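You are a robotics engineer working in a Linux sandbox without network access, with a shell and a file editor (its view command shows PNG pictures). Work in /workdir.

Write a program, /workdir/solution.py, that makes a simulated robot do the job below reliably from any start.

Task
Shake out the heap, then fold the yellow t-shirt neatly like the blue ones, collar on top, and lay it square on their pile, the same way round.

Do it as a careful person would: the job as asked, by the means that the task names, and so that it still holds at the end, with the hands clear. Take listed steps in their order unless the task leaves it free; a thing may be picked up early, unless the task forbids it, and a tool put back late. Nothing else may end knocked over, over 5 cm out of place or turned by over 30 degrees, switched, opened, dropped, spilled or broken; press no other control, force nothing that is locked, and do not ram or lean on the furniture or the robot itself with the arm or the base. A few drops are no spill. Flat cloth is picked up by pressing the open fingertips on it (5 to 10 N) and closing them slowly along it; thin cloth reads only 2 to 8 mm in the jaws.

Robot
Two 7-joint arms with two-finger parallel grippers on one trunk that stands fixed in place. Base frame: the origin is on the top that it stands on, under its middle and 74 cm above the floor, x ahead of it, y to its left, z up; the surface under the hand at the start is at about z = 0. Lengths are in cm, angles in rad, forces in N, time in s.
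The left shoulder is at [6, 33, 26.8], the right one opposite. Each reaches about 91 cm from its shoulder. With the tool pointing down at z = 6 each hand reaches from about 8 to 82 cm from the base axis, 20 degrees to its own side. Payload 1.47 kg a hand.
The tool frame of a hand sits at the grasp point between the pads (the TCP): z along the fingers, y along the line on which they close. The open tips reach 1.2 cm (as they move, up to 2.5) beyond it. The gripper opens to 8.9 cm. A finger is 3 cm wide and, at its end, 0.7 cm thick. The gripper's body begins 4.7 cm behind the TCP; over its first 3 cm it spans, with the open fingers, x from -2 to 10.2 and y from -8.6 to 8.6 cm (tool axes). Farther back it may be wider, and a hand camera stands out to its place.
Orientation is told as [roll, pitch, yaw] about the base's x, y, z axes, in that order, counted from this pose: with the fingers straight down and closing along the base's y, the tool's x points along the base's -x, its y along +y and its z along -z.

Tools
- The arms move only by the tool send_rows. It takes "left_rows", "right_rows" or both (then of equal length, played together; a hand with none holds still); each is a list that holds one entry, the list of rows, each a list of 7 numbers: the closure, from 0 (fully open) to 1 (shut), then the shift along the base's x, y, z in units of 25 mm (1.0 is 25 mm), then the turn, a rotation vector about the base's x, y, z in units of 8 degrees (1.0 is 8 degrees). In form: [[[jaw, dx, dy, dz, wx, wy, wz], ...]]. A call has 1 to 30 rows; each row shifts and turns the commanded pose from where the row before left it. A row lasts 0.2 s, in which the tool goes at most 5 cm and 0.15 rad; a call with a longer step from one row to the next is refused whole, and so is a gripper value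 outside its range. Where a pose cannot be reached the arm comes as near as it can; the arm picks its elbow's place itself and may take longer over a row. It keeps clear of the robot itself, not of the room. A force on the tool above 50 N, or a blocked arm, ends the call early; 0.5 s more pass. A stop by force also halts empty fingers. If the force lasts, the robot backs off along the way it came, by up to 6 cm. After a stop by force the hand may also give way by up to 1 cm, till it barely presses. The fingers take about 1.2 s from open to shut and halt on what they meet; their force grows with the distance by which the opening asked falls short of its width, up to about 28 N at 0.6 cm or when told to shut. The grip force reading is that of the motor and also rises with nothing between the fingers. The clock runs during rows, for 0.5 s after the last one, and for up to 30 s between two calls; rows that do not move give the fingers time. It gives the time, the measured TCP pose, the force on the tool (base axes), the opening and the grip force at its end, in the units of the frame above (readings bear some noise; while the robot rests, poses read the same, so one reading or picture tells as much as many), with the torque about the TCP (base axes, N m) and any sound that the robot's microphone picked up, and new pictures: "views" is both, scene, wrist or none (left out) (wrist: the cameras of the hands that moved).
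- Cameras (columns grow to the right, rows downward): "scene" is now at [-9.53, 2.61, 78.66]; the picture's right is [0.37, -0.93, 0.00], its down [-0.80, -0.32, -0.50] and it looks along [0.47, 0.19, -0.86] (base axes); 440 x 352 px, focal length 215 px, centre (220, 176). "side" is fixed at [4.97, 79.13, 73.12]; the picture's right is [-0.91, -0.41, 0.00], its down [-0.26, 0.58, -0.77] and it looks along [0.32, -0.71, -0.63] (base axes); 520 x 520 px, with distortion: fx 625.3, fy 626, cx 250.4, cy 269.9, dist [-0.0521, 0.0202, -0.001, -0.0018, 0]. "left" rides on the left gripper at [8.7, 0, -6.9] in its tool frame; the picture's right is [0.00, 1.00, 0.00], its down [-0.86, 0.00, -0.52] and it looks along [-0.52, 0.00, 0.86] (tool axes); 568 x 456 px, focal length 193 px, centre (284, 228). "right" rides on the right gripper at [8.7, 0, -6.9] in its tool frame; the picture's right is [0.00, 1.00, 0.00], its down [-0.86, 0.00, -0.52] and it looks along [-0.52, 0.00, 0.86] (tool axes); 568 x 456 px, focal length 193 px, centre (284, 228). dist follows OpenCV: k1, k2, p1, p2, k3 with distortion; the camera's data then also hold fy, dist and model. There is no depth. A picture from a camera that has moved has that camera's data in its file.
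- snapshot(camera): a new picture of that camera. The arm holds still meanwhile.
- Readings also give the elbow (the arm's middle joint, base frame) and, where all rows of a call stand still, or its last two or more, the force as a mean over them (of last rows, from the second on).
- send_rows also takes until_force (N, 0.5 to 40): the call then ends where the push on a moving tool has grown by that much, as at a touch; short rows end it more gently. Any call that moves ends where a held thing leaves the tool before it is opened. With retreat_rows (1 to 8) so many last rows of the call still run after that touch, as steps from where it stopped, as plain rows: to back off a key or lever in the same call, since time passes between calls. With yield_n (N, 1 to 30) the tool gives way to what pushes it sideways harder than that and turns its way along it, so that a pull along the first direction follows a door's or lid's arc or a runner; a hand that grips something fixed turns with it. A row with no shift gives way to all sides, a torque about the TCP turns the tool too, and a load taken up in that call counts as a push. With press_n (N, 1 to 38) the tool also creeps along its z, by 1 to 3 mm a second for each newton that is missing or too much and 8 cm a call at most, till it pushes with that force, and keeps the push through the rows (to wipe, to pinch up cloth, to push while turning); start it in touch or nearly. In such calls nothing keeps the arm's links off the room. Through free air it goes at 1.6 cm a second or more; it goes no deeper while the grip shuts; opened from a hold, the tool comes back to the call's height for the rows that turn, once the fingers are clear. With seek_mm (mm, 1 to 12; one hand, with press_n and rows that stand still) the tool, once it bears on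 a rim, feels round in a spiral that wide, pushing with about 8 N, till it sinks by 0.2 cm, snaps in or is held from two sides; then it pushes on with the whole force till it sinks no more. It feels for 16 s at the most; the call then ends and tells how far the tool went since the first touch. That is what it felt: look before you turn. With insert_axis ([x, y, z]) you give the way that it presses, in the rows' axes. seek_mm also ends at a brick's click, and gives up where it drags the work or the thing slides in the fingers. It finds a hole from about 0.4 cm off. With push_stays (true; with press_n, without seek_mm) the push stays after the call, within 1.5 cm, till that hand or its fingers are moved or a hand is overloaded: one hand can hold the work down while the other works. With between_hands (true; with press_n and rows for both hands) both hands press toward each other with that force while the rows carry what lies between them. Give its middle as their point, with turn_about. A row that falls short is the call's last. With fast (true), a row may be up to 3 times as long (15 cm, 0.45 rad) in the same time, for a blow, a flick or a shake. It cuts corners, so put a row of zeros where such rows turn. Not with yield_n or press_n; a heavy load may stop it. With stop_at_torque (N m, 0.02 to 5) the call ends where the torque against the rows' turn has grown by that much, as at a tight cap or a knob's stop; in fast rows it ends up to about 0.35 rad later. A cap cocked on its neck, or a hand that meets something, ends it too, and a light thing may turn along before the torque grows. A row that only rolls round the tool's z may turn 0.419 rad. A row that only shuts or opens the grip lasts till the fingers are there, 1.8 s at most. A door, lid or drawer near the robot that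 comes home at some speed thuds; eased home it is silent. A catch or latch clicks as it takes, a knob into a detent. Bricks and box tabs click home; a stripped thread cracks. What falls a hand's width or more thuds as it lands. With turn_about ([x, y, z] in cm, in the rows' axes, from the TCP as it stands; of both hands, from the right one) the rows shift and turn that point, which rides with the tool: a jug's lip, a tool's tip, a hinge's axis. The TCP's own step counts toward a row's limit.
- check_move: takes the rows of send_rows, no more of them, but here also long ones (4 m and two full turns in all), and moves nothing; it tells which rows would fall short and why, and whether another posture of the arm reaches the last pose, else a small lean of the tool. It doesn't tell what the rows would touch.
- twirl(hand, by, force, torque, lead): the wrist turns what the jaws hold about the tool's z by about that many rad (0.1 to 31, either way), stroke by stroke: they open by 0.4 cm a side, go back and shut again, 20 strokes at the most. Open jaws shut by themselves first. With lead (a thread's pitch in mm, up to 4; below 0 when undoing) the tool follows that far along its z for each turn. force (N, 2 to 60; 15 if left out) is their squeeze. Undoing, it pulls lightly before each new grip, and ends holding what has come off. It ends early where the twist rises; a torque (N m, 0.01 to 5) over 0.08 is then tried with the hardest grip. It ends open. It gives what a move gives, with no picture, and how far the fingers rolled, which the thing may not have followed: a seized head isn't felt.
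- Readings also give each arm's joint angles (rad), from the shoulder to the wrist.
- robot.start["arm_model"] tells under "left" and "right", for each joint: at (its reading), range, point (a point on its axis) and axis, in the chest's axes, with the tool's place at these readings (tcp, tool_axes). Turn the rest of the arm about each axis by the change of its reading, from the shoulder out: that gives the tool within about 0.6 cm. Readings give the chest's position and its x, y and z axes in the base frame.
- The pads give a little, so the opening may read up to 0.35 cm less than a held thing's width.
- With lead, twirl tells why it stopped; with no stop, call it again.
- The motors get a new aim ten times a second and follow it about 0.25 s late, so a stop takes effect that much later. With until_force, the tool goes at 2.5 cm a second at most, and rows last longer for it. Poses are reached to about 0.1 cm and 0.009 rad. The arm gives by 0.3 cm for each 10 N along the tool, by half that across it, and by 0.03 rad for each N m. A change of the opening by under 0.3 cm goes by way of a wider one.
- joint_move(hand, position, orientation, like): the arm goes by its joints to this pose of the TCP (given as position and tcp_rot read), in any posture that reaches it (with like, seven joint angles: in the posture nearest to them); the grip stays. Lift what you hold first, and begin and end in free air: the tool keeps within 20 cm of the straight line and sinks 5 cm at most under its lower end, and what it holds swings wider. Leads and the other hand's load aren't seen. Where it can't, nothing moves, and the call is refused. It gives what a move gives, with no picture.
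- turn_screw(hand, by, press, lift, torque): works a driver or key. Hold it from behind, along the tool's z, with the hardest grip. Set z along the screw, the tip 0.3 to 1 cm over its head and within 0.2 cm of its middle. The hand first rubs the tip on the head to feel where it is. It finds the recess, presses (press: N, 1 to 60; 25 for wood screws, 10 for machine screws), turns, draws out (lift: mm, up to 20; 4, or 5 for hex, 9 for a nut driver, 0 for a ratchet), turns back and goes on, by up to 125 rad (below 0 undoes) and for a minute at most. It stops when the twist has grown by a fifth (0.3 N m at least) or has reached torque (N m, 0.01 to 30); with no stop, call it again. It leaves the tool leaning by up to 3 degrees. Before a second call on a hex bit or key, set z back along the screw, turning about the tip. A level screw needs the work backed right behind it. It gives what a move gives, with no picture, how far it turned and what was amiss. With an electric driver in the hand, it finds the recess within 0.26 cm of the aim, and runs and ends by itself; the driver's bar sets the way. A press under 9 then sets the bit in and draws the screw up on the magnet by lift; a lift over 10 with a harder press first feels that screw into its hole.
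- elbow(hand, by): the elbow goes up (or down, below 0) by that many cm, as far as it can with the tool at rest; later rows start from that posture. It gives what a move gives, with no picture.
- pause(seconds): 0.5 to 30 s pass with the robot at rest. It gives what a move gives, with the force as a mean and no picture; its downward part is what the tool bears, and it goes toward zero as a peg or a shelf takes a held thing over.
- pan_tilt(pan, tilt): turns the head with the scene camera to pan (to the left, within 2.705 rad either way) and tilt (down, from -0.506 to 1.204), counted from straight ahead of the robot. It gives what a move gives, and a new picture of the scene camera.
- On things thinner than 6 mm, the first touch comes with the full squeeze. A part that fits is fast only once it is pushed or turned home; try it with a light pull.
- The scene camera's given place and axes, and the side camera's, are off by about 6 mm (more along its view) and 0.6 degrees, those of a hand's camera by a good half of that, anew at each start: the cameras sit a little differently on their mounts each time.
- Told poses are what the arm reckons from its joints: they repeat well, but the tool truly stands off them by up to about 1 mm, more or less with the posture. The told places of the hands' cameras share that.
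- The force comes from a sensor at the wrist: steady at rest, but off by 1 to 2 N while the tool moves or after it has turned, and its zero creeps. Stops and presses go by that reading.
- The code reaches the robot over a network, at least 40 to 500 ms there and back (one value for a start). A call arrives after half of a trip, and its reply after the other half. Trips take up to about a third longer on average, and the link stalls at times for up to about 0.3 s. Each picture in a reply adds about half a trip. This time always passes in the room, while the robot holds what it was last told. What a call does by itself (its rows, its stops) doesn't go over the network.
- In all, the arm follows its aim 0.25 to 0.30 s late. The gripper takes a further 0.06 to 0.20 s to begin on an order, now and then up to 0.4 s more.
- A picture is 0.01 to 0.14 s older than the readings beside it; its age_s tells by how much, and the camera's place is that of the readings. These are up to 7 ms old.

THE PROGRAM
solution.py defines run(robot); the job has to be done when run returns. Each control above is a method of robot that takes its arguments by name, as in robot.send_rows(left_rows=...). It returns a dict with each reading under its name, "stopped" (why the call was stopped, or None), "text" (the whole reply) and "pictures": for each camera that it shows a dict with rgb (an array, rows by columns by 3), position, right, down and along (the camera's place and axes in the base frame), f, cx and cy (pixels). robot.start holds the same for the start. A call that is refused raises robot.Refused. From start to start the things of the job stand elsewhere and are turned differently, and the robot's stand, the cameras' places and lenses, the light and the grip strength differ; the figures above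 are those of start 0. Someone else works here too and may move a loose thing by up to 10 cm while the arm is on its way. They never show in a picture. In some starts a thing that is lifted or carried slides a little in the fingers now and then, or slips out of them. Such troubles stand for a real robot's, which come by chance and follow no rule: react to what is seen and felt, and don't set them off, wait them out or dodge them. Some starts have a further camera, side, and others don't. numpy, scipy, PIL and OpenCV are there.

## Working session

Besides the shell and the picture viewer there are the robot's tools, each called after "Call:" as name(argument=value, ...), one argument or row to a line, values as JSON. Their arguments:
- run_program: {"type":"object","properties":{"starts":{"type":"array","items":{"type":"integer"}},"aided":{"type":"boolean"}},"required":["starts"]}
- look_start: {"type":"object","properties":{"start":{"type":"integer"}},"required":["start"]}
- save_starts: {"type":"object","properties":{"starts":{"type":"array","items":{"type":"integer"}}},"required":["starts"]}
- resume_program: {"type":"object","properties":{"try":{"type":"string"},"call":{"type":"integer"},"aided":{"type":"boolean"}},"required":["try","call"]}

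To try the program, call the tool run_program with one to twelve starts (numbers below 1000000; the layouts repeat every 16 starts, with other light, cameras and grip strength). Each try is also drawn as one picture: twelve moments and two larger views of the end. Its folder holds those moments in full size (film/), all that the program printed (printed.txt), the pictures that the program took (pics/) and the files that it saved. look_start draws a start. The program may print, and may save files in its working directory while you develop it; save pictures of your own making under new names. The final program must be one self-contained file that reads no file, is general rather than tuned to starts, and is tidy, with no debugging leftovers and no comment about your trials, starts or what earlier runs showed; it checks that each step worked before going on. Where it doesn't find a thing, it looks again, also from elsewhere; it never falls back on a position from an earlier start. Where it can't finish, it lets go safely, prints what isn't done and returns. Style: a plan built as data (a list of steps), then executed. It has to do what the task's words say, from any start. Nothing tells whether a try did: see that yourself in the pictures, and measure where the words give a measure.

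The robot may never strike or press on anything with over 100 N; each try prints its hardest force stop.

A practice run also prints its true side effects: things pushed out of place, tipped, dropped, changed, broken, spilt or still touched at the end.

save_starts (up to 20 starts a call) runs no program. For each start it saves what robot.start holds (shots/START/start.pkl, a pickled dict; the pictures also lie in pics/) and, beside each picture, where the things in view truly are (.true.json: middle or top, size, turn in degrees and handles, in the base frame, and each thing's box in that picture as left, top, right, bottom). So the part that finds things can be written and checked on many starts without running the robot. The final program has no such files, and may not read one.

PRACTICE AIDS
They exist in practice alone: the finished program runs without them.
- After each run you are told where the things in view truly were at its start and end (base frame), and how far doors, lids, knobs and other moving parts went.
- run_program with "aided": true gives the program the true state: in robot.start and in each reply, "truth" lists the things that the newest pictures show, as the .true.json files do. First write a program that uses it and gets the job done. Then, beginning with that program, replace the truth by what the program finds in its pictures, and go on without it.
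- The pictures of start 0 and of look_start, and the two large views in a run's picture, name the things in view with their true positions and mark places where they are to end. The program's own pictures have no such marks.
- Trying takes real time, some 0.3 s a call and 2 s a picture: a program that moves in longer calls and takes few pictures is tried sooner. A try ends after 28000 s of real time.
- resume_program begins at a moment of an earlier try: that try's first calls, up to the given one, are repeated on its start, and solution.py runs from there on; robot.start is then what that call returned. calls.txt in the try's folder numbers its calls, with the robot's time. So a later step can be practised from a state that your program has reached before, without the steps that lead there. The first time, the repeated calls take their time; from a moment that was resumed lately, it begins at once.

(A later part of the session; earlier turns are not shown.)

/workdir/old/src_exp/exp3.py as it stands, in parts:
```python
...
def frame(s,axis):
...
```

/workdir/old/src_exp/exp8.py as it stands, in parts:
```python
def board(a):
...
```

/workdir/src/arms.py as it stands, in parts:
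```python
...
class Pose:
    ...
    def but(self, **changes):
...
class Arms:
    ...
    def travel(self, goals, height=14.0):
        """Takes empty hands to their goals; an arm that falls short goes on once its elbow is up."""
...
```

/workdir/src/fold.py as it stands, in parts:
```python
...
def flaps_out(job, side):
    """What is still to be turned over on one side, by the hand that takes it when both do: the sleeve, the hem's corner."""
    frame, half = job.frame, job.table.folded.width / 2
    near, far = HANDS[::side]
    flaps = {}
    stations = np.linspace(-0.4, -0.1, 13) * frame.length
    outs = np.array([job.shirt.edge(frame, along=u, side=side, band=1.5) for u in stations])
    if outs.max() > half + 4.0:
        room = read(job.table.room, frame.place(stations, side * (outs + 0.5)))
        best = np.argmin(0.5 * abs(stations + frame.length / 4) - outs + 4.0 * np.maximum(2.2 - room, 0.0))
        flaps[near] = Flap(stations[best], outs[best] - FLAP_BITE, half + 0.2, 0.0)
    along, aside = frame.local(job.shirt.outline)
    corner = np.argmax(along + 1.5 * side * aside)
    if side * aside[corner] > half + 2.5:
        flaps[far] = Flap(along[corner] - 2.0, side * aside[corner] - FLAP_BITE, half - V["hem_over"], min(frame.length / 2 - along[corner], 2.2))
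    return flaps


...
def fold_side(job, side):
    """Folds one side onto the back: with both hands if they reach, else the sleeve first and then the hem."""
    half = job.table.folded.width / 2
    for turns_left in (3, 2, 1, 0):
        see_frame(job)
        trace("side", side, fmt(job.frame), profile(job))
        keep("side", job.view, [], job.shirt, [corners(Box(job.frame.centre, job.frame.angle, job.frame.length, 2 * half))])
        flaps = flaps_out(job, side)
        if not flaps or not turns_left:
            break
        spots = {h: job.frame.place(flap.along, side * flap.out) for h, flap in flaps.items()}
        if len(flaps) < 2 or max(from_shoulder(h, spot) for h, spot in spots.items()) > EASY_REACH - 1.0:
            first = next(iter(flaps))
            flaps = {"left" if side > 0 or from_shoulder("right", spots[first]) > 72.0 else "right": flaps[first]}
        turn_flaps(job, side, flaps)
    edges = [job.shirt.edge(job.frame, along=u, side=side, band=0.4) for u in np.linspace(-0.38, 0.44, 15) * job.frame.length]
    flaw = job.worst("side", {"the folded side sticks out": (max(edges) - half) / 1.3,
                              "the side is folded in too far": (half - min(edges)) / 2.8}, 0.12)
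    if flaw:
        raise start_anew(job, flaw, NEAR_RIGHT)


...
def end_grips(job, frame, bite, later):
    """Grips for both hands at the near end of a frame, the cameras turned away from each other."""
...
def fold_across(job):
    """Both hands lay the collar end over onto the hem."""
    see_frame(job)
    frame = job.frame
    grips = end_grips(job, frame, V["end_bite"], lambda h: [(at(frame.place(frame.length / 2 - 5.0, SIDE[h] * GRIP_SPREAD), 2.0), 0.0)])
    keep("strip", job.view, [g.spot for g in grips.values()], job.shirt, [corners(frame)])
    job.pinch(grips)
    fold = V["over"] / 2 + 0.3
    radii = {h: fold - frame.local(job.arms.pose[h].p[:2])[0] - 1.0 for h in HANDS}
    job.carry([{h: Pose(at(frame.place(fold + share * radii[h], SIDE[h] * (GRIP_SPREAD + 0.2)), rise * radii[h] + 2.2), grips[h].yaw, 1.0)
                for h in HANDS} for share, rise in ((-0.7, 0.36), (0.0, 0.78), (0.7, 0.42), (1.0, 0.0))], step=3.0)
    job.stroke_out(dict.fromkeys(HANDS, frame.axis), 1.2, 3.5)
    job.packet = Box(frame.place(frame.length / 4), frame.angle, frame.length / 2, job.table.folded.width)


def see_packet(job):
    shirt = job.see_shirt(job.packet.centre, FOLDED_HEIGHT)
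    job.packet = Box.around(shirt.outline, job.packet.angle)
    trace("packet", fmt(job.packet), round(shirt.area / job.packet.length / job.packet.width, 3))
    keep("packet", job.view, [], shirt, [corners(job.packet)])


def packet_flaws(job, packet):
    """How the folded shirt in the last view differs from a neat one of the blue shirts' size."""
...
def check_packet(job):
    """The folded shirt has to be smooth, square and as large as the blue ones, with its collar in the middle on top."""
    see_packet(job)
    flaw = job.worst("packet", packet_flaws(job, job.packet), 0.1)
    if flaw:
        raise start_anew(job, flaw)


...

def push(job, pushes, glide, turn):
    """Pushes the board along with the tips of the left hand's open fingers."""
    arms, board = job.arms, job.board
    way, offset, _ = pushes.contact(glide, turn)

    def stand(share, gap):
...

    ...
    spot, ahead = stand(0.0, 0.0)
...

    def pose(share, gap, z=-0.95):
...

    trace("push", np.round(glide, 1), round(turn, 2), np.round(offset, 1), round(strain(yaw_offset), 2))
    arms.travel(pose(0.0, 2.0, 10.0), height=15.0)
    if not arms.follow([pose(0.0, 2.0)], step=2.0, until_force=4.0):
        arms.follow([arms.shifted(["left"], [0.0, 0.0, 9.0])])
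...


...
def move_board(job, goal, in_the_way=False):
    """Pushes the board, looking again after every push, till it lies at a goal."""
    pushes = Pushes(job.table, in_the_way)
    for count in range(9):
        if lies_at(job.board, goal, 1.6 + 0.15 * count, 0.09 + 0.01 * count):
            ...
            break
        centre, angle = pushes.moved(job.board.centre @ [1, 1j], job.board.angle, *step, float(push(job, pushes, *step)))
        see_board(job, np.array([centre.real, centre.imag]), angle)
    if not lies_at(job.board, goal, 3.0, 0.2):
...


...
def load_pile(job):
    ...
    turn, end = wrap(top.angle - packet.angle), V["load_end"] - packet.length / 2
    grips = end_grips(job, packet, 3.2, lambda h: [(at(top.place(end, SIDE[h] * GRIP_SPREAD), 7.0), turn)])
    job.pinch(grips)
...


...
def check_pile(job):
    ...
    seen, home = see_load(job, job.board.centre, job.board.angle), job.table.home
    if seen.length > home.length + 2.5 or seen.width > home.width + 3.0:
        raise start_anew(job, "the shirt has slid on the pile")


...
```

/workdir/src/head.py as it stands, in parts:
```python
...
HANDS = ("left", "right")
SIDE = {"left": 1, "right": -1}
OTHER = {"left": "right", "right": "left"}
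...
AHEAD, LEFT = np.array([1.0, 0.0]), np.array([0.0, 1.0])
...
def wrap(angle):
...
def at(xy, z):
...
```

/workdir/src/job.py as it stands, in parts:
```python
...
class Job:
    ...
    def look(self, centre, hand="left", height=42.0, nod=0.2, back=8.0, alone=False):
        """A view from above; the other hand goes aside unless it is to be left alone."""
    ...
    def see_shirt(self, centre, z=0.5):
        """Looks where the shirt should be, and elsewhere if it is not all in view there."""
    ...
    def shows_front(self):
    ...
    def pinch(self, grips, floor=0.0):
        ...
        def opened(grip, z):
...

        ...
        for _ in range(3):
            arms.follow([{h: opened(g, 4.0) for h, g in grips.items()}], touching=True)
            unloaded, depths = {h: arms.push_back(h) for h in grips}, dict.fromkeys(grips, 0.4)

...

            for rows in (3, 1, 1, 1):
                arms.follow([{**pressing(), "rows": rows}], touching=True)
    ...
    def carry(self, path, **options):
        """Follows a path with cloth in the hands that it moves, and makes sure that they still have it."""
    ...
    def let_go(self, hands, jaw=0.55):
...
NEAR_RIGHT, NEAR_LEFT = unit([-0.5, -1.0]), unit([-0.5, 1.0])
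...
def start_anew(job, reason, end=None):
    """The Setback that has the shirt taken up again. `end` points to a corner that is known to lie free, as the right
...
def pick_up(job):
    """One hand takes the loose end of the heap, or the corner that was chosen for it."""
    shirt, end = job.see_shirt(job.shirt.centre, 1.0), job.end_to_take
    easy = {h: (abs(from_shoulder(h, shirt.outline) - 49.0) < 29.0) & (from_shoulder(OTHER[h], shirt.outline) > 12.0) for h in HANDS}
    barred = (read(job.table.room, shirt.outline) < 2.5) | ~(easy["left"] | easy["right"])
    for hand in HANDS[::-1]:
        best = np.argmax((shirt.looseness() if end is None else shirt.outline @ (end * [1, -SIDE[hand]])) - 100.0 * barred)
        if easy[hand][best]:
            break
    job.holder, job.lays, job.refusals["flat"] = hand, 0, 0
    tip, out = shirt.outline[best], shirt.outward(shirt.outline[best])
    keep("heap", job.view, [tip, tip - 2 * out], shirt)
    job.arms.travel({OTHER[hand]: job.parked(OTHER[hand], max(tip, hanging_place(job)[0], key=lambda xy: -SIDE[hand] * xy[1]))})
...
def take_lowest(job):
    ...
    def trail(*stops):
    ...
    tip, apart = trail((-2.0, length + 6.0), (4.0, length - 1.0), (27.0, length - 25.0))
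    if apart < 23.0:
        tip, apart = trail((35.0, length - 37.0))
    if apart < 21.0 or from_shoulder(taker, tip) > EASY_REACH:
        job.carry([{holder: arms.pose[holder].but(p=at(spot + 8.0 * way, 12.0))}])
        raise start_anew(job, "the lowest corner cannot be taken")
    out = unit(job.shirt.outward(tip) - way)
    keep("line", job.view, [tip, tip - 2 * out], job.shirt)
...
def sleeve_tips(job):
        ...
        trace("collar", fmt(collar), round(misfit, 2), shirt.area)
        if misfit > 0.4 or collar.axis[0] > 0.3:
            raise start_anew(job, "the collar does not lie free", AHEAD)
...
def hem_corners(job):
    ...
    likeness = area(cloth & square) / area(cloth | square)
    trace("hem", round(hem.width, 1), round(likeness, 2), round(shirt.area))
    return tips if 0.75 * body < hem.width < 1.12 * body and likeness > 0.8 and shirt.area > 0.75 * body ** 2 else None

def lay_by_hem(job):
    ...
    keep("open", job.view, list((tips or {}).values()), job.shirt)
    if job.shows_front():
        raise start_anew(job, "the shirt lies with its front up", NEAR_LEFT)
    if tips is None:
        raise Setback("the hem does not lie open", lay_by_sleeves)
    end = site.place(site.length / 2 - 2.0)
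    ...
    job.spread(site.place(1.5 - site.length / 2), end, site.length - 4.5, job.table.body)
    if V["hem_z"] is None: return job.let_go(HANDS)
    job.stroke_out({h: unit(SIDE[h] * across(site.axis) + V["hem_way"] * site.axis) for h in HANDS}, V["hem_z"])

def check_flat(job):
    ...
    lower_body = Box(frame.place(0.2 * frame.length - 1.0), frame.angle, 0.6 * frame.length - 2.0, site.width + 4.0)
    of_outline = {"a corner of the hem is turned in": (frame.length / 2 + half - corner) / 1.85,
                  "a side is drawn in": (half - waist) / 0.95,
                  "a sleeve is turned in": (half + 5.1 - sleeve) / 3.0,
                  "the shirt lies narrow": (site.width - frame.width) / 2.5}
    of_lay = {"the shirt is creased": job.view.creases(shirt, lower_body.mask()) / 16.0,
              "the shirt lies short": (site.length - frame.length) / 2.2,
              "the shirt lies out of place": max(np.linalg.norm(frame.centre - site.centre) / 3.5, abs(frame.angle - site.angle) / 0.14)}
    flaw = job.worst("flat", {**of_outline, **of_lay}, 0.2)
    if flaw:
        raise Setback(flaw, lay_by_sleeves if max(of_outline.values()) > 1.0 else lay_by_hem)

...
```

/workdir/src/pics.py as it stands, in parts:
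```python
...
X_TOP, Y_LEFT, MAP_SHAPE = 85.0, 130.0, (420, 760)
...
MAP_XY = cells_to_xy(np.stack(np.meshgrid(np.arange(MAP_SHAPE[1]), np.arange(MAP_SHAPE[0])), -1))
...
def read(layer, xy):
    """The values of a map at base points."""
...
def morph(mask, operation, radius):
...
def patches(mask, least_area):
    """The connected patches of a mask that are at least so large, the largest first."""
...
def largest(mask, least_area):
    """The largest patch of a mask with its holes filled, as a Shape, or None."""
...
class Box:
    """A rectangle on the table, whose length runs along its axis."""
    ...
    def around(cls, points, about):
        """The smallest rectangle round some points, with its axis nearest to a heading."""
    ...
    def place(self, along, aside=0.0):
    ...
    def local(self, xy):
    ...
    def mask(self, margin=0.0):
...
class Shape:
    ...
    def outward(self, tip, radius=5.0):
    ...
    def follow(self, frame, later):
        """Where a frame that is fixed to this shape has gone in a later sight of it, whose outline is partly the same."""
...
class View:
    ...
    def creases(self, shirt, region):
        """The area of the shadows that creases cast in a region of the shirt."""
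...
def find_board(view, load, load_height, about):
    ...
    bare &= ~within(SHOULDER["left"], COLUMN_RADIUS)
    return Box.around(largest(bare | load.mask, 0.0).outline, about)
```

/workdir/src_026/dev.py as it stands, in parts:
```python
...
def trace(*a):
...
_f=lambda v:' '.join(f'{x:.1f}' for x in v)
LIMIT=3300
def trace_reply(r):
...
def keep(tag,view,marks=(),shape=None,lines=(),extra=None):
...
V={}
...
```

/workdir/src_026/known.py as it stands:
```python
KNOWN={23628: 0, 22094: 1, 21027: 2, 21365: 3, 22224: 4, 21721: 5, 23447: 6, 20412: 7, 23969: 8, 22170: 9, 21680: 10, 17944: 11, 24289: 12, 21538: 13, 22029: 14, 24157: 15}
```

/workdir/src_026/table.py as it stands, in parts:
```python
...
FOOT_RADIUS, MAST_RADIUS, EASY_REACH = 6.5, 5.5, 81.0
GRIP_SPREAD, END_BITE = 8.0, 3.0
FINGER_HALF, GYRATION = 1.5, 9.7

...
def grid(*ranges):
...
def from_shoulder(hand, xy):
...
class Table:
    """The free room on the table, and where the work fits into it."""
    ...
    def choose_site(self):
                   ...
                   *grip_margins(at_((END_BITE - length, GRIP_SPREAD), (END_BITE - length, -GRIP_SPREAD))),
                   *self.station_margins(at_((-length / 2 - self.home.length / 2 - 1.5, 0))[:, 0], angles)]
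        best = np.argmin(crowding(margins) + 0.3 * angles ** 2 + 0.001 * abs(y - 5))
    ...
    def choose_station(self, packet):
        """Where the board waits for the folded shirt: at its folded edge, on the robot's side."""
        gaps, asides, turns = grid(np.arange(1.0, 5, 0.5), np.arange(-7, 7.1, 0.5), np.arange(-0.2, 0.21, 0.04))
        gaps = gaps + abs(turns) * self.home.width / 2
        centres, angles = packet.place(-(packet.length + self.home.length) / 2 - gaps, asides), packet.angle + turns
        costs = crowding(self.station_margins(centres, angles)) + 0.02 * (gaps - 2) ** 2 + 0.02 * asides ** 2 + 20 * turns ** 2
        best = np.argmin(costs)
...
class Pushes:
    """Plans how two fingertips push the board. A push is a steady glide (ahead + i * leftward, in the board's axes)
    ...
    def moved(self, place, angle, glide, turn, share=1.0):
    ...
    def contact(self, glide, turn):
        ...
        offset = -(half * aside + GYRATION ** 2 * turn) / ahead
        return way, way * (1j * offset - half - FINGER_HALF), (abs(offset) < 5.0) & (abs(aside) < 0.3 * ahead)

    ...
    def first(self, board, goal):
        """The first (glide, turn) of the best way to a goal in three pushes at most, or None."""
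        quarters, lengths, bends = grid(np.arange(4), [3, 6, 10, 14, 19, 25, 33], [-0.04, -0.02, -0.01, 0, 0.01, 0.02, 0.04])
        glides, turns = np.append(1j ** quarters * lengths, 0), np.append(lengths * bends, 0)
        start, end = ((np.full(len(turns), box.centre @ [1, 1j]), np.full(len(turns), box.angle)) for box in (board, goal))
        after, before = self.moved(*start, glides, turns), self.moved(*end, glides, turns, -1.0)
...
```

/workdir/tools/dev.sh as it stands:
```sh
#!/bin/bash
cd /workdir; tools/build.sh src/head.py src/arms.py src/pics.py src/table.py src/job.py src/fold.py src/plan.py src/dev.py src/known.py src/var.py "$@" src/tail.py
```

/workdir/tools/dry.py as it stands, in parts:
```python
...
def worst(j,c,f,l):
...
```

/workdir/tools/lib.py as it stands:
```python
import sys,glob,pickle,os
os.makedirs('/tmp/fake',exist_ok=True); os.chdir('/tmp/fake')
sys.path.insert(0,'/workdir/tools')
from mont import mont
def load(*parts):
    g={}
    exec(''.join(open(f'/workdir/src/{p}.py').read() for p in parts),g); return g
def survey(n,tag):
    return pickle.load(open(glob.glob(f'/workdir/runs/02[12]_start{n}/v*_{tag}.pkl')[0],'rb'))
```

```bash
cd /workdir && cp -r src src_027 && python3 - <<'E'
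import re
def sub(f,a,b):
    s=open(f).read(); assert s.count(a)==1,(f,a,s.count(a)); open(f,'w').write(s.replace(a,b))
J,F,T,P,L='src/job.py','src/fold.py','src/table.py','src/pics.py','src/plan.py'
sub(J,"opened(g, 4.0) for h","opened(g, 2.2) for h")
sub(J,"for rows in (3, 1, 1, 1):","for rows in (4, 1, 1, 1):")
sub(J,'''    """One hand takes the loose end of the heap, or the corner that was chosen for it."""
    shirt, end = job.see_shirt(job.shirt.centre, 1.0), job.end_to_take
    easy = {h: (abs(from_shoulder(h, shirt.outline) - 49.0) < 29.0) & (from_shoulder(OTHER[h], shirt.outline) > 12.0) for h in HANDS}
    barred = (read(job.table.room, shirt.outline) < 2.5) | ~(easy["left"] | easy["right"])
    for hand in HANDS[::-1]:
        best = np.argmax((shirt.looseness() if end is None else shirt.outline @ (end * [1, -SIDE[hand]])) - 100.0 * barred)
        if easy[hand][best]:
            break
    job.holder, job.lays, job.refusals["flat"] = hand, 0, 0
    tip, out = shirt.outline[best], shirt.outward(shirt.outline[best])
''','''    """One hand takes the loose end of the heap, or the corner that was chosen for it. With no loose end, it takes the
    top layer in the middle."""
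    shirt, end = job.see_shirt(job.shirt.centre, 1.0), job.end_to_take
    tips, looseness = shirt.outline, shirt.looseness()
    compact = end is None and looseness.max() < 2.8
    if compact:
        tips, looseness, job.handovers = shirt.points, -np.linalg.norm(shirt.points - shirt.centre, axis=1), 2
    easy = {h: (abs(from_shoulder(h, tips) - 49.0) < 29.0) & (from_shoulder(OTHER[h], tips) > 12.0) for h in HANDS}
    barred = (read(job.table.room, tips) < 2.5) | ~(easy["left"] | easy["right"])
    for hand in HANDS[::-1]:
        best = np.argmax((looseness if end is None else tips @ (end * [1, -SIDE[hand]])) - 100.0 * barred)
        if easy[hand][best]:
            break
    job.holder, job.lays, job.refusals["flat"] = hand, 0, 0
    tip, out = tips[best], np.zeros(2) if compact else shirt.outward(tips[best])
''')
sub(J,'''    if apart < 23.0:
        tip, apart = trail((35.0, length - 37.0))
    if apart < 21.0 or from_shoulder(taker, tip) > EASY_REACH:
        job.carry([{holder: arms.pose[holder].but(p=at(spot + 8.0 * way, 12.0))}])
        raise start_anew(job, "the lowest corner cannot be taken")
''','''    if apart < 23.0:
        tip, apart = trail((33.0, length - 37.0))
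    if apart < 23.0 or from_shoulder(taker, tip) > EASY_REACH:
        raise start_anew(job, "there is no room for both hands at the lowest corner", -way)
''')
sub(J,"if misfit > 0.4 or","if misfit > 0.45 or")
sub(J,'''    return tips if 0.75 * body < hem.width < 1.12 * body and likeness > 0.8 and shirt.area > 0.75 * body ** 2 else None''',
'''    fits = 0.75 * body < hem.width < 1.1 * body and likeness > 0.8 and abs(hem.angle) < 0.45
    return tips if fits and shirt.area > 0.75 * body ** 2 else None''')
sub(J,'trace("hem", round(hem.width, 1), round(likeness, 2), round(shirt.area))','trace("hem", round(hem.width, 1), round(likeness, 2), round(shirt.area), round(hem.angle, 2))')
sub(J,'''    if job.shows_front():
        raise start_anew(job, "the shirt lies with its front up", NEAR_LEFT)
    if tips is None:
''','''    if job.shirt.area < 0.7 * job.table.body ** 2:
        raise start_anew(job, "the shirt lies bunched", AHEAD)
    if tips is None:
''')
sub(J,'''    if V["hem_z"] is None: return job.let_go(HANDS)
''','')
sub(J,'''"the shirt lies narrow": (site.width - frame.width) / 2.5}
    of_lay = {"the shirt is creased": job.view.creases(shirt, lower_body.mask()) / 16.0,
              "the shirt lies short"''','''"the shirt lies narrow": (site.width - frame.width) / 2.5,
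                "the shirt is creased": job.view.creases(shirt, lower_body.mask()) / 16.0}
    of_lay = {"the shirt lies short"''')
sub(J,'''    of_outline = {"a corner of the hem is turned in": (frame.length / 2 + half - corner) / 1.85,
                  "a side is drawn in": (half - waist) / 0.95,
                  "a sleeve is turned in": (half + 5.1 - sleeve) / 3.0,
                  "the shirt lies narrow"''','''    of_cloth = {"a corner of the hem is turned in": (frame.length / 2 + half - corner) / 1.85,
                "a side is drawn in": (half - waist) / 0.95,
                "a sleeve is turned in": (half + 5.1 - sleeve) / 3.0,
                "the shirt lies narrow"''')
sub(J,"{**of_outline, **of_lay}","{**of_cloth, **of_lay}")
sub(J,"max(of_outline.values())","max(of_cloth.values())")
# folding
sub(F,'''half - V["hem_over"], min(''','''half - (V["hem_over_pair"] if side < 0 else V["hem_over"]), min(''')
sub(F,'''"""Folds one side onto the back: with both hands if they reach, else the sleeve first and then the hem."""''',
'''"""Folds one side onto the back: the right one with both hands if they reach, else the sleeve and then the hem."""''')
sub(F,"if len(flaps) < 2 or max(","if side > 0 or len(flaps) < 2 or max(")
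sub(F,"raise start_anew(job, flaw, NEAR_RIGHT)","raise start_anew(job, flaw)")
sub(F,'''((-0.7, 0.36), (0.0, 0.78), (0.7, 0.42), (1.0, 0.0))], step=3.0)''','''zip((-0.7, 0.0, 0.7, 1.0), (*V["arc"], 0.0))], step=3.0)''')
sub(F,'''def push(job, pushes, glide, turn):
    """Pushes the board along with the tips of the left hand's open fingers."""''','''def push(job, pushes, glide, turn, clearance):
    """Pushes the board along with the tips of the left hand's open fingers; False if they cannot get down beside it."""''')
sub(F,"arms.travel(pose(0.0, 2.0, 10.0), height=15.0)","arms.travel(pose(0.0, clearance, 10.0), height=15.0)")
sub(F,"if not arms.follow([pose(0.0, 2.0)], step","if not arms.follow([pose(0.0, clearance)], step")
sub(F,'''    pushes = Pushes(job.table, in_the_way)
''','''    pushes, clearance = Pushes(job.table, in_the_way), 2.0
''')
sub(F,'''        centre, angle = pushes.moved(job.board.centre @ [1, 1j], job.board.angle, *step, float(push(job, pushes, *step)))
''','''        pushed = push(job, pushes, *step, clearance)
        clearance = 2.0 if pushed else min(clearance + 1.5, 5.0)
        centre, angle = pushes.moved(job.board.centre @ [1, 1j], job.board.angle, *step, float(pushed))
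''')
sub(F,'''    grips = end_grips(job, packet, 3.2, lambda''','''    gap = -packet.length / 2 - packet.local(job.board.place(job.board.length / 2, np.array([-1, 1]) * GRIP_SPREAD))[0].max()
    trace("gap", gap)
    grips = end_grips(job, packet, np.clip(5.2 - gap, 3.2, 4.4), lambda''')
sub(F,"seen.length > home.length + 2.5 or seen.width > home.width + 3.0","seen.length > home.length + 2.0 or seen.width > home.width + 2.0")
# pushes
sub(T,"FINGER_HALF, GYRATION = 1.5, 9.7","FINGER_HALF, GYRATION, MOST_BEND = 1.5, 15.0, 0.019")
sub(T,'''        return way, way * (1j * offset - half - FINGER_HALF), (abs(offset) < 5.0) & (abs(aside) < 0.3 * ahead)''',
'''        holds = (abs(offset) < 5.0) & (abs(aside) < 0.3 * ahead) & (abs(turn) < MOST_BEND * ahead)
        return way, way * (1j * offset - half - FINGER_HALF), holds''')
sub(T,'''        quarters, lengths, bends = grid(np.arange(4), [3, 6, 10, 14, 19, 25, 33], [-0.04, -0.02, -0.01, 0, 0.01, 0.02, 0.04])
        glides, turns = np.append(1j ** quarters * lengths, 0), np.append(lengths * bends, 0)
''','''        quarters, lengths, skews, bends = grid(np.arange(4), [3, 6, 10, 14, 19, 25, 33], [-0.22, 0, 0.22], [-0.018, -0.009, 0, 0.009, 0.018])
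        glides, turns = np.append(1j ** quarters * lengths * (1 + 1j * skews), 0), np.append(lengths * bends, 0)
''')
sub(T,"gaps, asides, turns = grid(np.arange(1.0, 5, 0.5)","gaps, asides, turns = grid(np.arange(2.0, 5, 0.5)")
sub(T,"0.02 * (gaps - 2) ** 2","0.02 * (gaps - 2.5) ** 2")
sub(T,"self.home.length / 2 - 1.5, 0)","self.home.length / 2 - 2.0, 0)")
sub(P,'''    return Box.around(largest(bare | load.mask, 0.0).outline, about)''',
'''    beside = morph(hidden | load.mask, cv2.MORPH_DILATE, 0.75)
    parts = [MAP_XY[patch] for patch in patches(morph(bare, cv2.MORPH_OPEN, 0.25), 1.0) if (patch & beside).any()]
    return Box.around(np.concatenate([load.outline, *parts]), about)''')
E
cat > /tmp/fb.py <<'E'
import sys; sys.path.insert(0,'/workdir/tools')
from lib import *
g=load('head','arms','pics','table'); o={}; exec(''.join(open(f'/workdir/src_027/{p}.py').read() for p in('head','arms','pics','table')),o)
import numpy as np,math
E=[]
fs=[f for f in sorted(glob.glob('/workdir/runs/027*/v*_pile.pkl')) if 'start8/' not in f or int(f[-12:-9])<26]
for f in fs:
    p,t=pickle.load(open(f,'rb')); b=[x for x in t or [] if x['name']=='pile board']
    r=[m['find_pile'](m['View'](p),0.0) for m in(o,g)]
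    if r[0] is None: continue
    d=np.linalg.norm(r[0][0].centre-r[1][0].centre)
    E.append([r[k][0].length for k in(0,1)]+[r[k][0].width for k in(0,1)])
    if d>0.25: print(f[14:],[(x[0].centre.round(1).tolist(),round(x[0].length,1),round(x[0].width,1)) for x in r],b and b[0]['centre'])
print(np.median(E,0),np.std(E,0),len(E))
E
timeout 500 python3 /tmp/fb.py
```

```text
027_start8/v018_pile.pkl [([40.6, 88.5], np.float64(28.1), np.float64(24.0)), ([40.7, 88.8], np.float64(28.0), np.float64(23.3))] []
027_start8/v019_pile.pkl [([22.2, 97.4], np.float64(27.9), np.float64(24.9)), ([22.3, 97.8], np.float64(28.0), np.float64(24.2))] []
027_start8/v020_pile.pkl [([44.8, 81.8], np.float64(24.2), np.float64(21.4)), ([44.5, 85.2], np.float64(27.8), np.float64(26.1))] []
027_start8/v021_pile.pkl [([36.3, 87.0], np.float64(24.9), np.float64(21.5)), ([35.6, 90.2], np.float64(27.9), np.float64(25.5))] []
027_start8/v022_pile.pkl [([31.8, 88.9], np.float64(24.1), np.float64(21.3)), ([30.3, 92.1], np.float64(28.0), np.float64(25.4))] []
027_start8/v023_pile.pkl [([31.8, 88.9], np.float64(24.0), np.float64(21.3)), ([30.1, 92.4], np.float64(27.7), np.float64(25.3))] []
027_start8/v024_pile.pkl [([30.3, 91.6], np.float64(28.0), np.float64(26.2)), ([30.3, 92.1], np.float64(27.9), np.float64(25.3))] []
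027_start8/v025_pile.pkl [([30.3, 91.7], np.float64(28.1), np.float64(26.2)), ([30.3, 92.1], np.float64(27.9), np.float64(25.3))] []
[27.91855586 27.94594892 23.07580708 22.9694578 ] [1.07667461 0.20642704 0.9119783  0.90507095] 44
```

```bash
cd /workdir && cat > /tmp/pp.py <<'E'
import sys,time; sys.path.insert(0,'/workdir/tools')
from lib import *
g=load('head','arms','pics','table'); g['trace']=lambda *a:LOG.append(a); globals().update(g); LOG=[]
rng=np.random.default_rng(0)
def B(x): return Box(*x[1:])
for n in range(16):
    d=sorted(glob.glob(f'/workdir/runs/02[67]_start{n}'))[-1]
    s=pickle.load(open(sorted(glob.glob(d+'/state*.pkl'))[0],'rb')); w,c,h,f=s['table']
    t=Table(w,np.unpackbits(np.frombuffer(c,np.uint8)).reshape(MAP_SHAPE)>0,B(h),B(f))
    pk=Box(t.site.place(t.site.length/4),t.site.angle,24.2,21.3); st=t.choose_station(pk)
    out=f'{n} site {t.site.centre.round()} {math.degrees(t.site.angle):.0f} st {st.centre.round()}'
    for a,b,obs in((t.home,st,pk.mask()),(st,t.home,False)):
        P=Pushes(t,obs); out+=' ||'; t0=time.time()
        for count in range(9):
            if np.linalg.norm(a.centre-b.centre)<1.6+.15*count and abs(wrap(a.angle-b.angle))<.09+.01*count: break
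            LOG.clear(); r=P.first(a,b)
            if r is None: out+=' NONE'; break
            out+=f' [{LOG[0][1]:.1f}: {r[0].real:.0f},{r[0].imag:.0f} {r[1]:.2f}]'
            c,an=P.moved(a.centre@[1,1j],a.angle,*r); a=Box(np.array([c.real,c.imag])+rng.normal(0,.5,2),an+rng.normal(0,.02),a.length,a.width)
        out+=f' {time.time()-t0:.0f}s'
    print(out)
E
timeout 550 python3 /tmp/pp.py
```

```text
0 site [45. 30.] -8 st [30. 34.] || [3.9: 1,-6 0.05] [2.3: 9,-56 -0.43] 2s || [3.0: 2,10 0.18] [1.7: -12,52 0.19] 1s
1 site [43. 12.] 0 st [27. 10.] || [4.5: 25,-6 0.00] [3.9: 0,3 0.05] [2.9: 0,-41 0.36] 2s || [3.3: 9,42 -0.38] [1.3: -34,0 -0.01] 1s
2 site [40.  5.] -8 st [24.  6.] || [3.8: 19,-4 0.17] [2.5: -1,-43 0.00] 1s || [3.0: 11,44 -0.18] [1.3: -33,-0 -0.01] 1s
3 site [45.  9.] 0 st [29.  8.] || [3.4: 19,0 0.17] [1.9: 1,-51 0.26] 1s || [3.1: 5,50 -0.24] [1.5: -25,-0 -0.26] 1s
4 site [41. 10.] -4 st [25.  9.] || [4.3: 25,6 -0.22] [3.3: 1,-69 0.14] 2s || [3.2: 15,59 0.07] [1.4: -33,8 0.01] 1s
5 site [41.  6.] -6 st [25.  8.] || [4.1: 19,0 0.17] [2.8: -2,-59 -0.19] 2s || [3.0: 12,57 0.03] [1.3: -32,0 -0.01] 1s
6 site [40.  7.] -8 st [24.  9.] || [5.0: 19,0 -0.34] [3.7: -4,-72 -0.20] 2s || [3.7: 15,69 0.30] [1.4: -25,5 0.25] 1s
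7 site [43.  4.] -6 st [27.  5.] || [3.4: 19,4 -0.34] [2.1: -2,-65 -0.13] 2s || [3.1: 7,58 0.27] [1.3: -19,4 0.15] 1s
8 site [45. 31.] -8 st [29. 35.] || [12.1: -6,-1 0.00] [5.1: 14,-3 0.00] [3.1: 9,-56 -0.14] 1s || [3.2: 1,57 0.10] [1.3: -18,4 0.01] 1s
9 site [41. 10.] -4 st [25.  9.] || [4.5: 19,-4 0.34] [3.8: 2,-10 -0.18] [3.0: -2,-49 0.04] 2s || [3.3: 6,57 -0.25] [1.3: -32,0 0.02] 1s
10 site [45.  9.] -2 st [29.  9.] || [3.4: 19,-4 0.34] [1.9: 1,-45 0.07] 1s || [3.0: 3,47 -0.20] [1.4: -25,-1 -0.25] 1s
11 site [38. -4.] -10 st [23. -1.] || [3.9: 25,6 -0.45] [2.4: -2,-66 0.08] 2s || [3.1: 10,57 0.14] [1.4: -25,6 0.20] 1s
12 site [44. 33.] -8 st [29. 37.] || [6.4: 19,-4 0.17] [4.2: -6,0 0.11] [3.3: 12,-52 0.04] 1s || [3.4: -7,56 -0.09] [1.4: -19,1 -0.21] 0s
13 site [41.  7.] -6 st [25.  7.] || [3.5: 25,-6 0.22] [2.3: -1,-48 0.12] 1s || [3.2: 11,53 -0.07] [1.5: -33,-1 -0.27] 1s
14 site [46. 13.] 0 st [30. 12.] || [3.0: 10,-2 0.18] [1.8: 1,-51 -0.00] 2s || [2.8: 1,56 -0.06] [1.2: -14,-4 -0.13] 1s
15 site [45. 29.] -8 st [30. 33.] || [3.1: 19,0 0.00] [1.9: 4,-41 0.06] 1s || [2.8: 1,41 -0.05] [1.3: -25,-0 0.01] 1s
```

```bash
cd /workdir && sed -i 's/\[3, 6, 10, 14, 19, 25, 33\], \[-0.22/[3, 6, 10, 14, 19, 25, 33, 42, 52], [-0.22/' src/table.py && sed -i 's/for n in range(16)/for n in (0,1,8,9,12)/' /tmp/pp.py && timeout 550 python3 /tmp/pp.py; cat tools/dry.py | head -40; grep -rn "KNOWN" tools/*.py tools/*.sh | head
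```

```text
0 site [45. 30.] -8 st [30. 34.] || [3.9: 1,-6 0.05] [2.3: 9,-56 -0.43] 2s || [3.0: 2,10 0.18] [1.7: -12,52 0.19] 1s
1 site [43. 12.] 0 st [27. 10.] || [4.2: 24,-2 0.01] [3.9: 0,3 0.05] [3.1: 0,-44 0.36] 3s || [3.3: 9,42 -0.38] [1.4: -34,1 -0.01] 1s
8 site [45. 31.] -8 st [29. 35.] || [5.1: -3,-1 -0.05] [4.0: 24,-7 -0.05] [2.4: 1,-52 0.00] 2s || [3.2: 1,57 0.10] [1.3: -19,4 -0.02] 1s
9 site [41. 10.] -4 st [25.  9.] || [4.5: 19,-4 0.34] [3.6: -3,-59 -0.10] 2s || [3.3: 6,57 -0.25] [1.4: -34,-1 -0.01] 1s
12 site [44. 33.] -8 st [29. 37.] || [5.3: 19,-4 0.34] [3.7: -6,-2 -0.09] [2.5: 11,-51 0.01] 2s || [3.4: -7,56 -0.09] [1.3: -19,-0 -0.17] 0s
"""Dry run on layout 7 with saved pictures chosen by the calling step."""
import sys,os,pickle,inspect,time
sys.path.insert(0,'/workdir/tools'); sys.path.insert(0,'/workdir')
from fake import Fake
os.makedirs('/tmp/fake',exist_ok=True); os.chdir('/tmp/fake'); os.system('rm -f *.pkl *.jpg')
import solution as S, numpy as np
def P(f):
    p=dict(pickle.load(open('/workdir/runs/'+f+'.pkl','rb'))[0])
    if f.startswith('018') or f.endswith('v05_hem'):
        c=np.array([44.0,2.0,0]); m=np.array([-1,-1,1])
        p['position']=c+m*(np.array(p['position'])-c)
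        for k in('right','down','along'): p[k]=m*np.array(p[k])
    return p
seq={'survey':['021_start7/v01_heap','021_start7/v04_near'],'pick_up':['021_start7/v01_heap'],'take_lowest':['008_start7/v02_line'],
 'lay_corner_to_corner':['008_start7/v03_diag'],'lay_by_sleeves':['008_start7/v03_diag'],'lay_by_hem':['008_start7/v04_flat'],'check_flat':['026_start7/v009_flat'],
 'fold_right_side':['026_start7/v009_flat','026_start7/v011_side'],'fold_left_side':['026_start7/v011_side','026_start7/v012_side','026_start7/v013_side'],'fold_across':['026_start7/v014_strip'],'check_packet':['026_start7/v015_packet'],'make_room':['026_start7/v020_load'],
 'load_pile':['026_start7/v015_packet'],'see_load':['026_start7/v020_load'],'see_pile':['021_start7/v03_pile']}
last=[None]
def picture(job,hand):
    names=[f.function for f in inspect.stack()]
    if 'still_there' in names: return S.View(last[0])
    for n in names:
        if n in seq:
            f=seq[n][0] if len(seq[n])==1 else seq[n].pop(0)
            last[0]=P(f); return S.View(last[0])
    raise Exception(names)
S.Job.picture=picture
S.hem_corners=lambda j:j.lays>1 and {h:j.shirt.extreme(S.direction(S.SIDE[h]*0.7)) for h in S.HANDS}
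S.View.shows_whole=lambda v,s:True
S.Job.shows_front=lambda j:False
_w=S.Job.worst; once=[1]
def worst(j,c,f,l):
    _w(j,c,f,l)
    if 'the shirt lies askew' in f and once: return once.pop() and 'test'
S.Job.worst=worst
S.View.far_edge=lambda v:74.7
def see_board(job,c,a): job.board=S.Box(c,a,job.board.length,job.board.width); job.top_shirt=S.Box(c,a,23.3,20.3)
S.see_board=see_board
f=Fake(7,[]); f.start['time_s']=0.0
for h in('left','right'): pass
tools/known.py:6:open('/workdir/src/known.py','w').write(f'KNOWN={k}\n'); print(len(k))
```

Call:
save_starts(
  starts=[16,17,18,19,20,21,22,23,24,25,26,27,28,29,30,31],
)

```text
shots/16: start.pkl, pics/000_scene.true.json, pics/000_right.true.json, pics/000_left.true.json, pics/000_side.true.json
shots/17: start.pkl, pics/000_scene.true.json, pics/000_right.true.json, pics/000_left.true.json, pics/000_side.true.json
shots/18: start.pkl, pics/000_scene.true.json, pics/000_right.true.json, pics/000_left.true.json, pics/000_side.true.json
shots/19: start.pkl, pics/000_scene.true.json, pics/000_right.true.json, pics/000_left.true.json, pics/000_side.true.json
shots/20: start.pkl, pics/000_scene.true.json, pics/000_right.true.json, pics/000_left.true.json, pics/000_side.true.json
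shots/21: start.pkl, pics/000_scene.true.json, pics/000_right.true.json, pics/000_left.true.json, pics/000_side.true.json
shots/22: start.pkl, pics/000_scene.true.json, pics/000_right.true.json, pics/000_left.true.json, pics/000_side.true.json
shots/23: start.pkl, pics/000_scene.true.json, pics/000_right.true.json, pics/000_left.true.json, pics/000_side.true.json
shots/24: start.pkl, pics/000_scene.true.json, pics/000_right.true.json, pics/000_left.true.json, pics/000_side.true.json
shots/25: start.pkl, pics/000_scene.true.json, pics/000_right.true.json, pics/000_left.true.json, pics/000_side.true.json
shots/26: start.pkl, pics/000_scene.true.json, pics/000_right.true.json, pics/000_left.true.json, pics/000_side.true.json
shots/27: start.pkl, pics/000_scene.true.json, pics/000_right.true.json, pics/000_left.true.json, pics/000_side.true.json
shots/28: start.pkl, pics/000_scene.true.json, pics/000_right.true.json, pics/000_left.true.json, pics/000_side.true.json
shots/29: start.pkl, pics/000_scene.true.json, pics/000_right.true.json, pics/000_left.true.json, pics/000_side.true.json
shots/30: start.pkl, pics/000_scene.true.json, pics/000_right.true.json, pics/000_left.true.json, pics/000_side.true.json
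shots/31: start.pkl, pics/000_scene.true.json, pics/000_right.true.json, pics/000_left.true.json, pics/000_side.true.json
```

```bash
cd /workdir && python3 tools/known.py && python3 - <<'E'
def sub(f,a,b):
    s=open(f).read(); assert s.count(a)==1,(f,a,s.count(a)); open(f,'w').write(s.replace(a,b))
sub('src/fold.py','''    see_packet(job)
    flaw = job.worst("packet", packet_flaws(job, job.packet), 0.1)''','''    see_packet(job)
    keep("stereo", job.look(job.packet.centre - 8.0 * LEFT, height=30.0), [], job.shirt); keep("stereo", job.look(job.packet.centre + 8.0 * LEFT, height=30.0), [], job.shirt)
    flaw = job.worst("packet", packet_flaws(job, job.packet), 0.1)''')
sub('src/dev.py','LIMIT=3300','LIMIT=3000')
E
cat > src/var.py <<'E'
DEFAULT={'sleeve_end':26.0,'sleeve_bite':2.2,'sleeve_drop':10.0,'hem_bite':2.4,'hem_z':0.65,'hem_way':0.3,'hem_over':1.0,'hem_over_pair':0.3,'end_bite':3.8,'over':1.2,'load_end':2.4,'arc':(0.36,0.78,0.42)}
_B={'arc':(0.32,0.5,0.28)}; _C={'arc':(0.25,0.32,0.22)}
BY_START={16:{**_C},17:{**_B},18:{},19:{**_C},20:{**_B},21:{**_C},22:{**_B},23:{},24:{**_C},27:{**_B},28:{**_B},29:{**_C}}
E
tools/dev.sh && timeout 550 python3 tools/dry.py | grep -v elbow | tail -12 | cut -c1-200; grep -c . /tmp/fake/log.txt; grep 'FAIL\|SETBACK' /tmp/fake/log.txt | cut -c1-300 | head
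```

```text
32
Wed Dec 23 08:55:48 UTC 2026
push (7.2-62.2j) -0.26 (-0.4+12.9j) 1.89
STEP lay it on the pile @244 r12
packet <57.3 1.5 -10.0deg 23.2x24.4> 0.918
gap 2.499999999999991
hover left 0.0 0.0
STEP see that it lies square on the pile @253 r12
loaded <31.1 5.8 -12.0deg 26.0x24.4> <30.3 6.0 -15.5deg 24.1x24.6>
load <0.7 -0.4 -5.5deg 24.1x24.6>
JUDGE packet 3 {'t is too long or short': 0.02, ' is too wide or narrow': 1.66, 'ed shirt is not square': 0.69, 'r is not in the middle': 0.6, 'olded shirt is creased': 0.49, 'hirt lies off the pile':
  #265 r14 t633.0  L[29.9 6.1 46.5] F[0.
see that it lies square on the pile: test
cpu 13.733440637588501
423
SETBACK see that it lies square on the pile test
```

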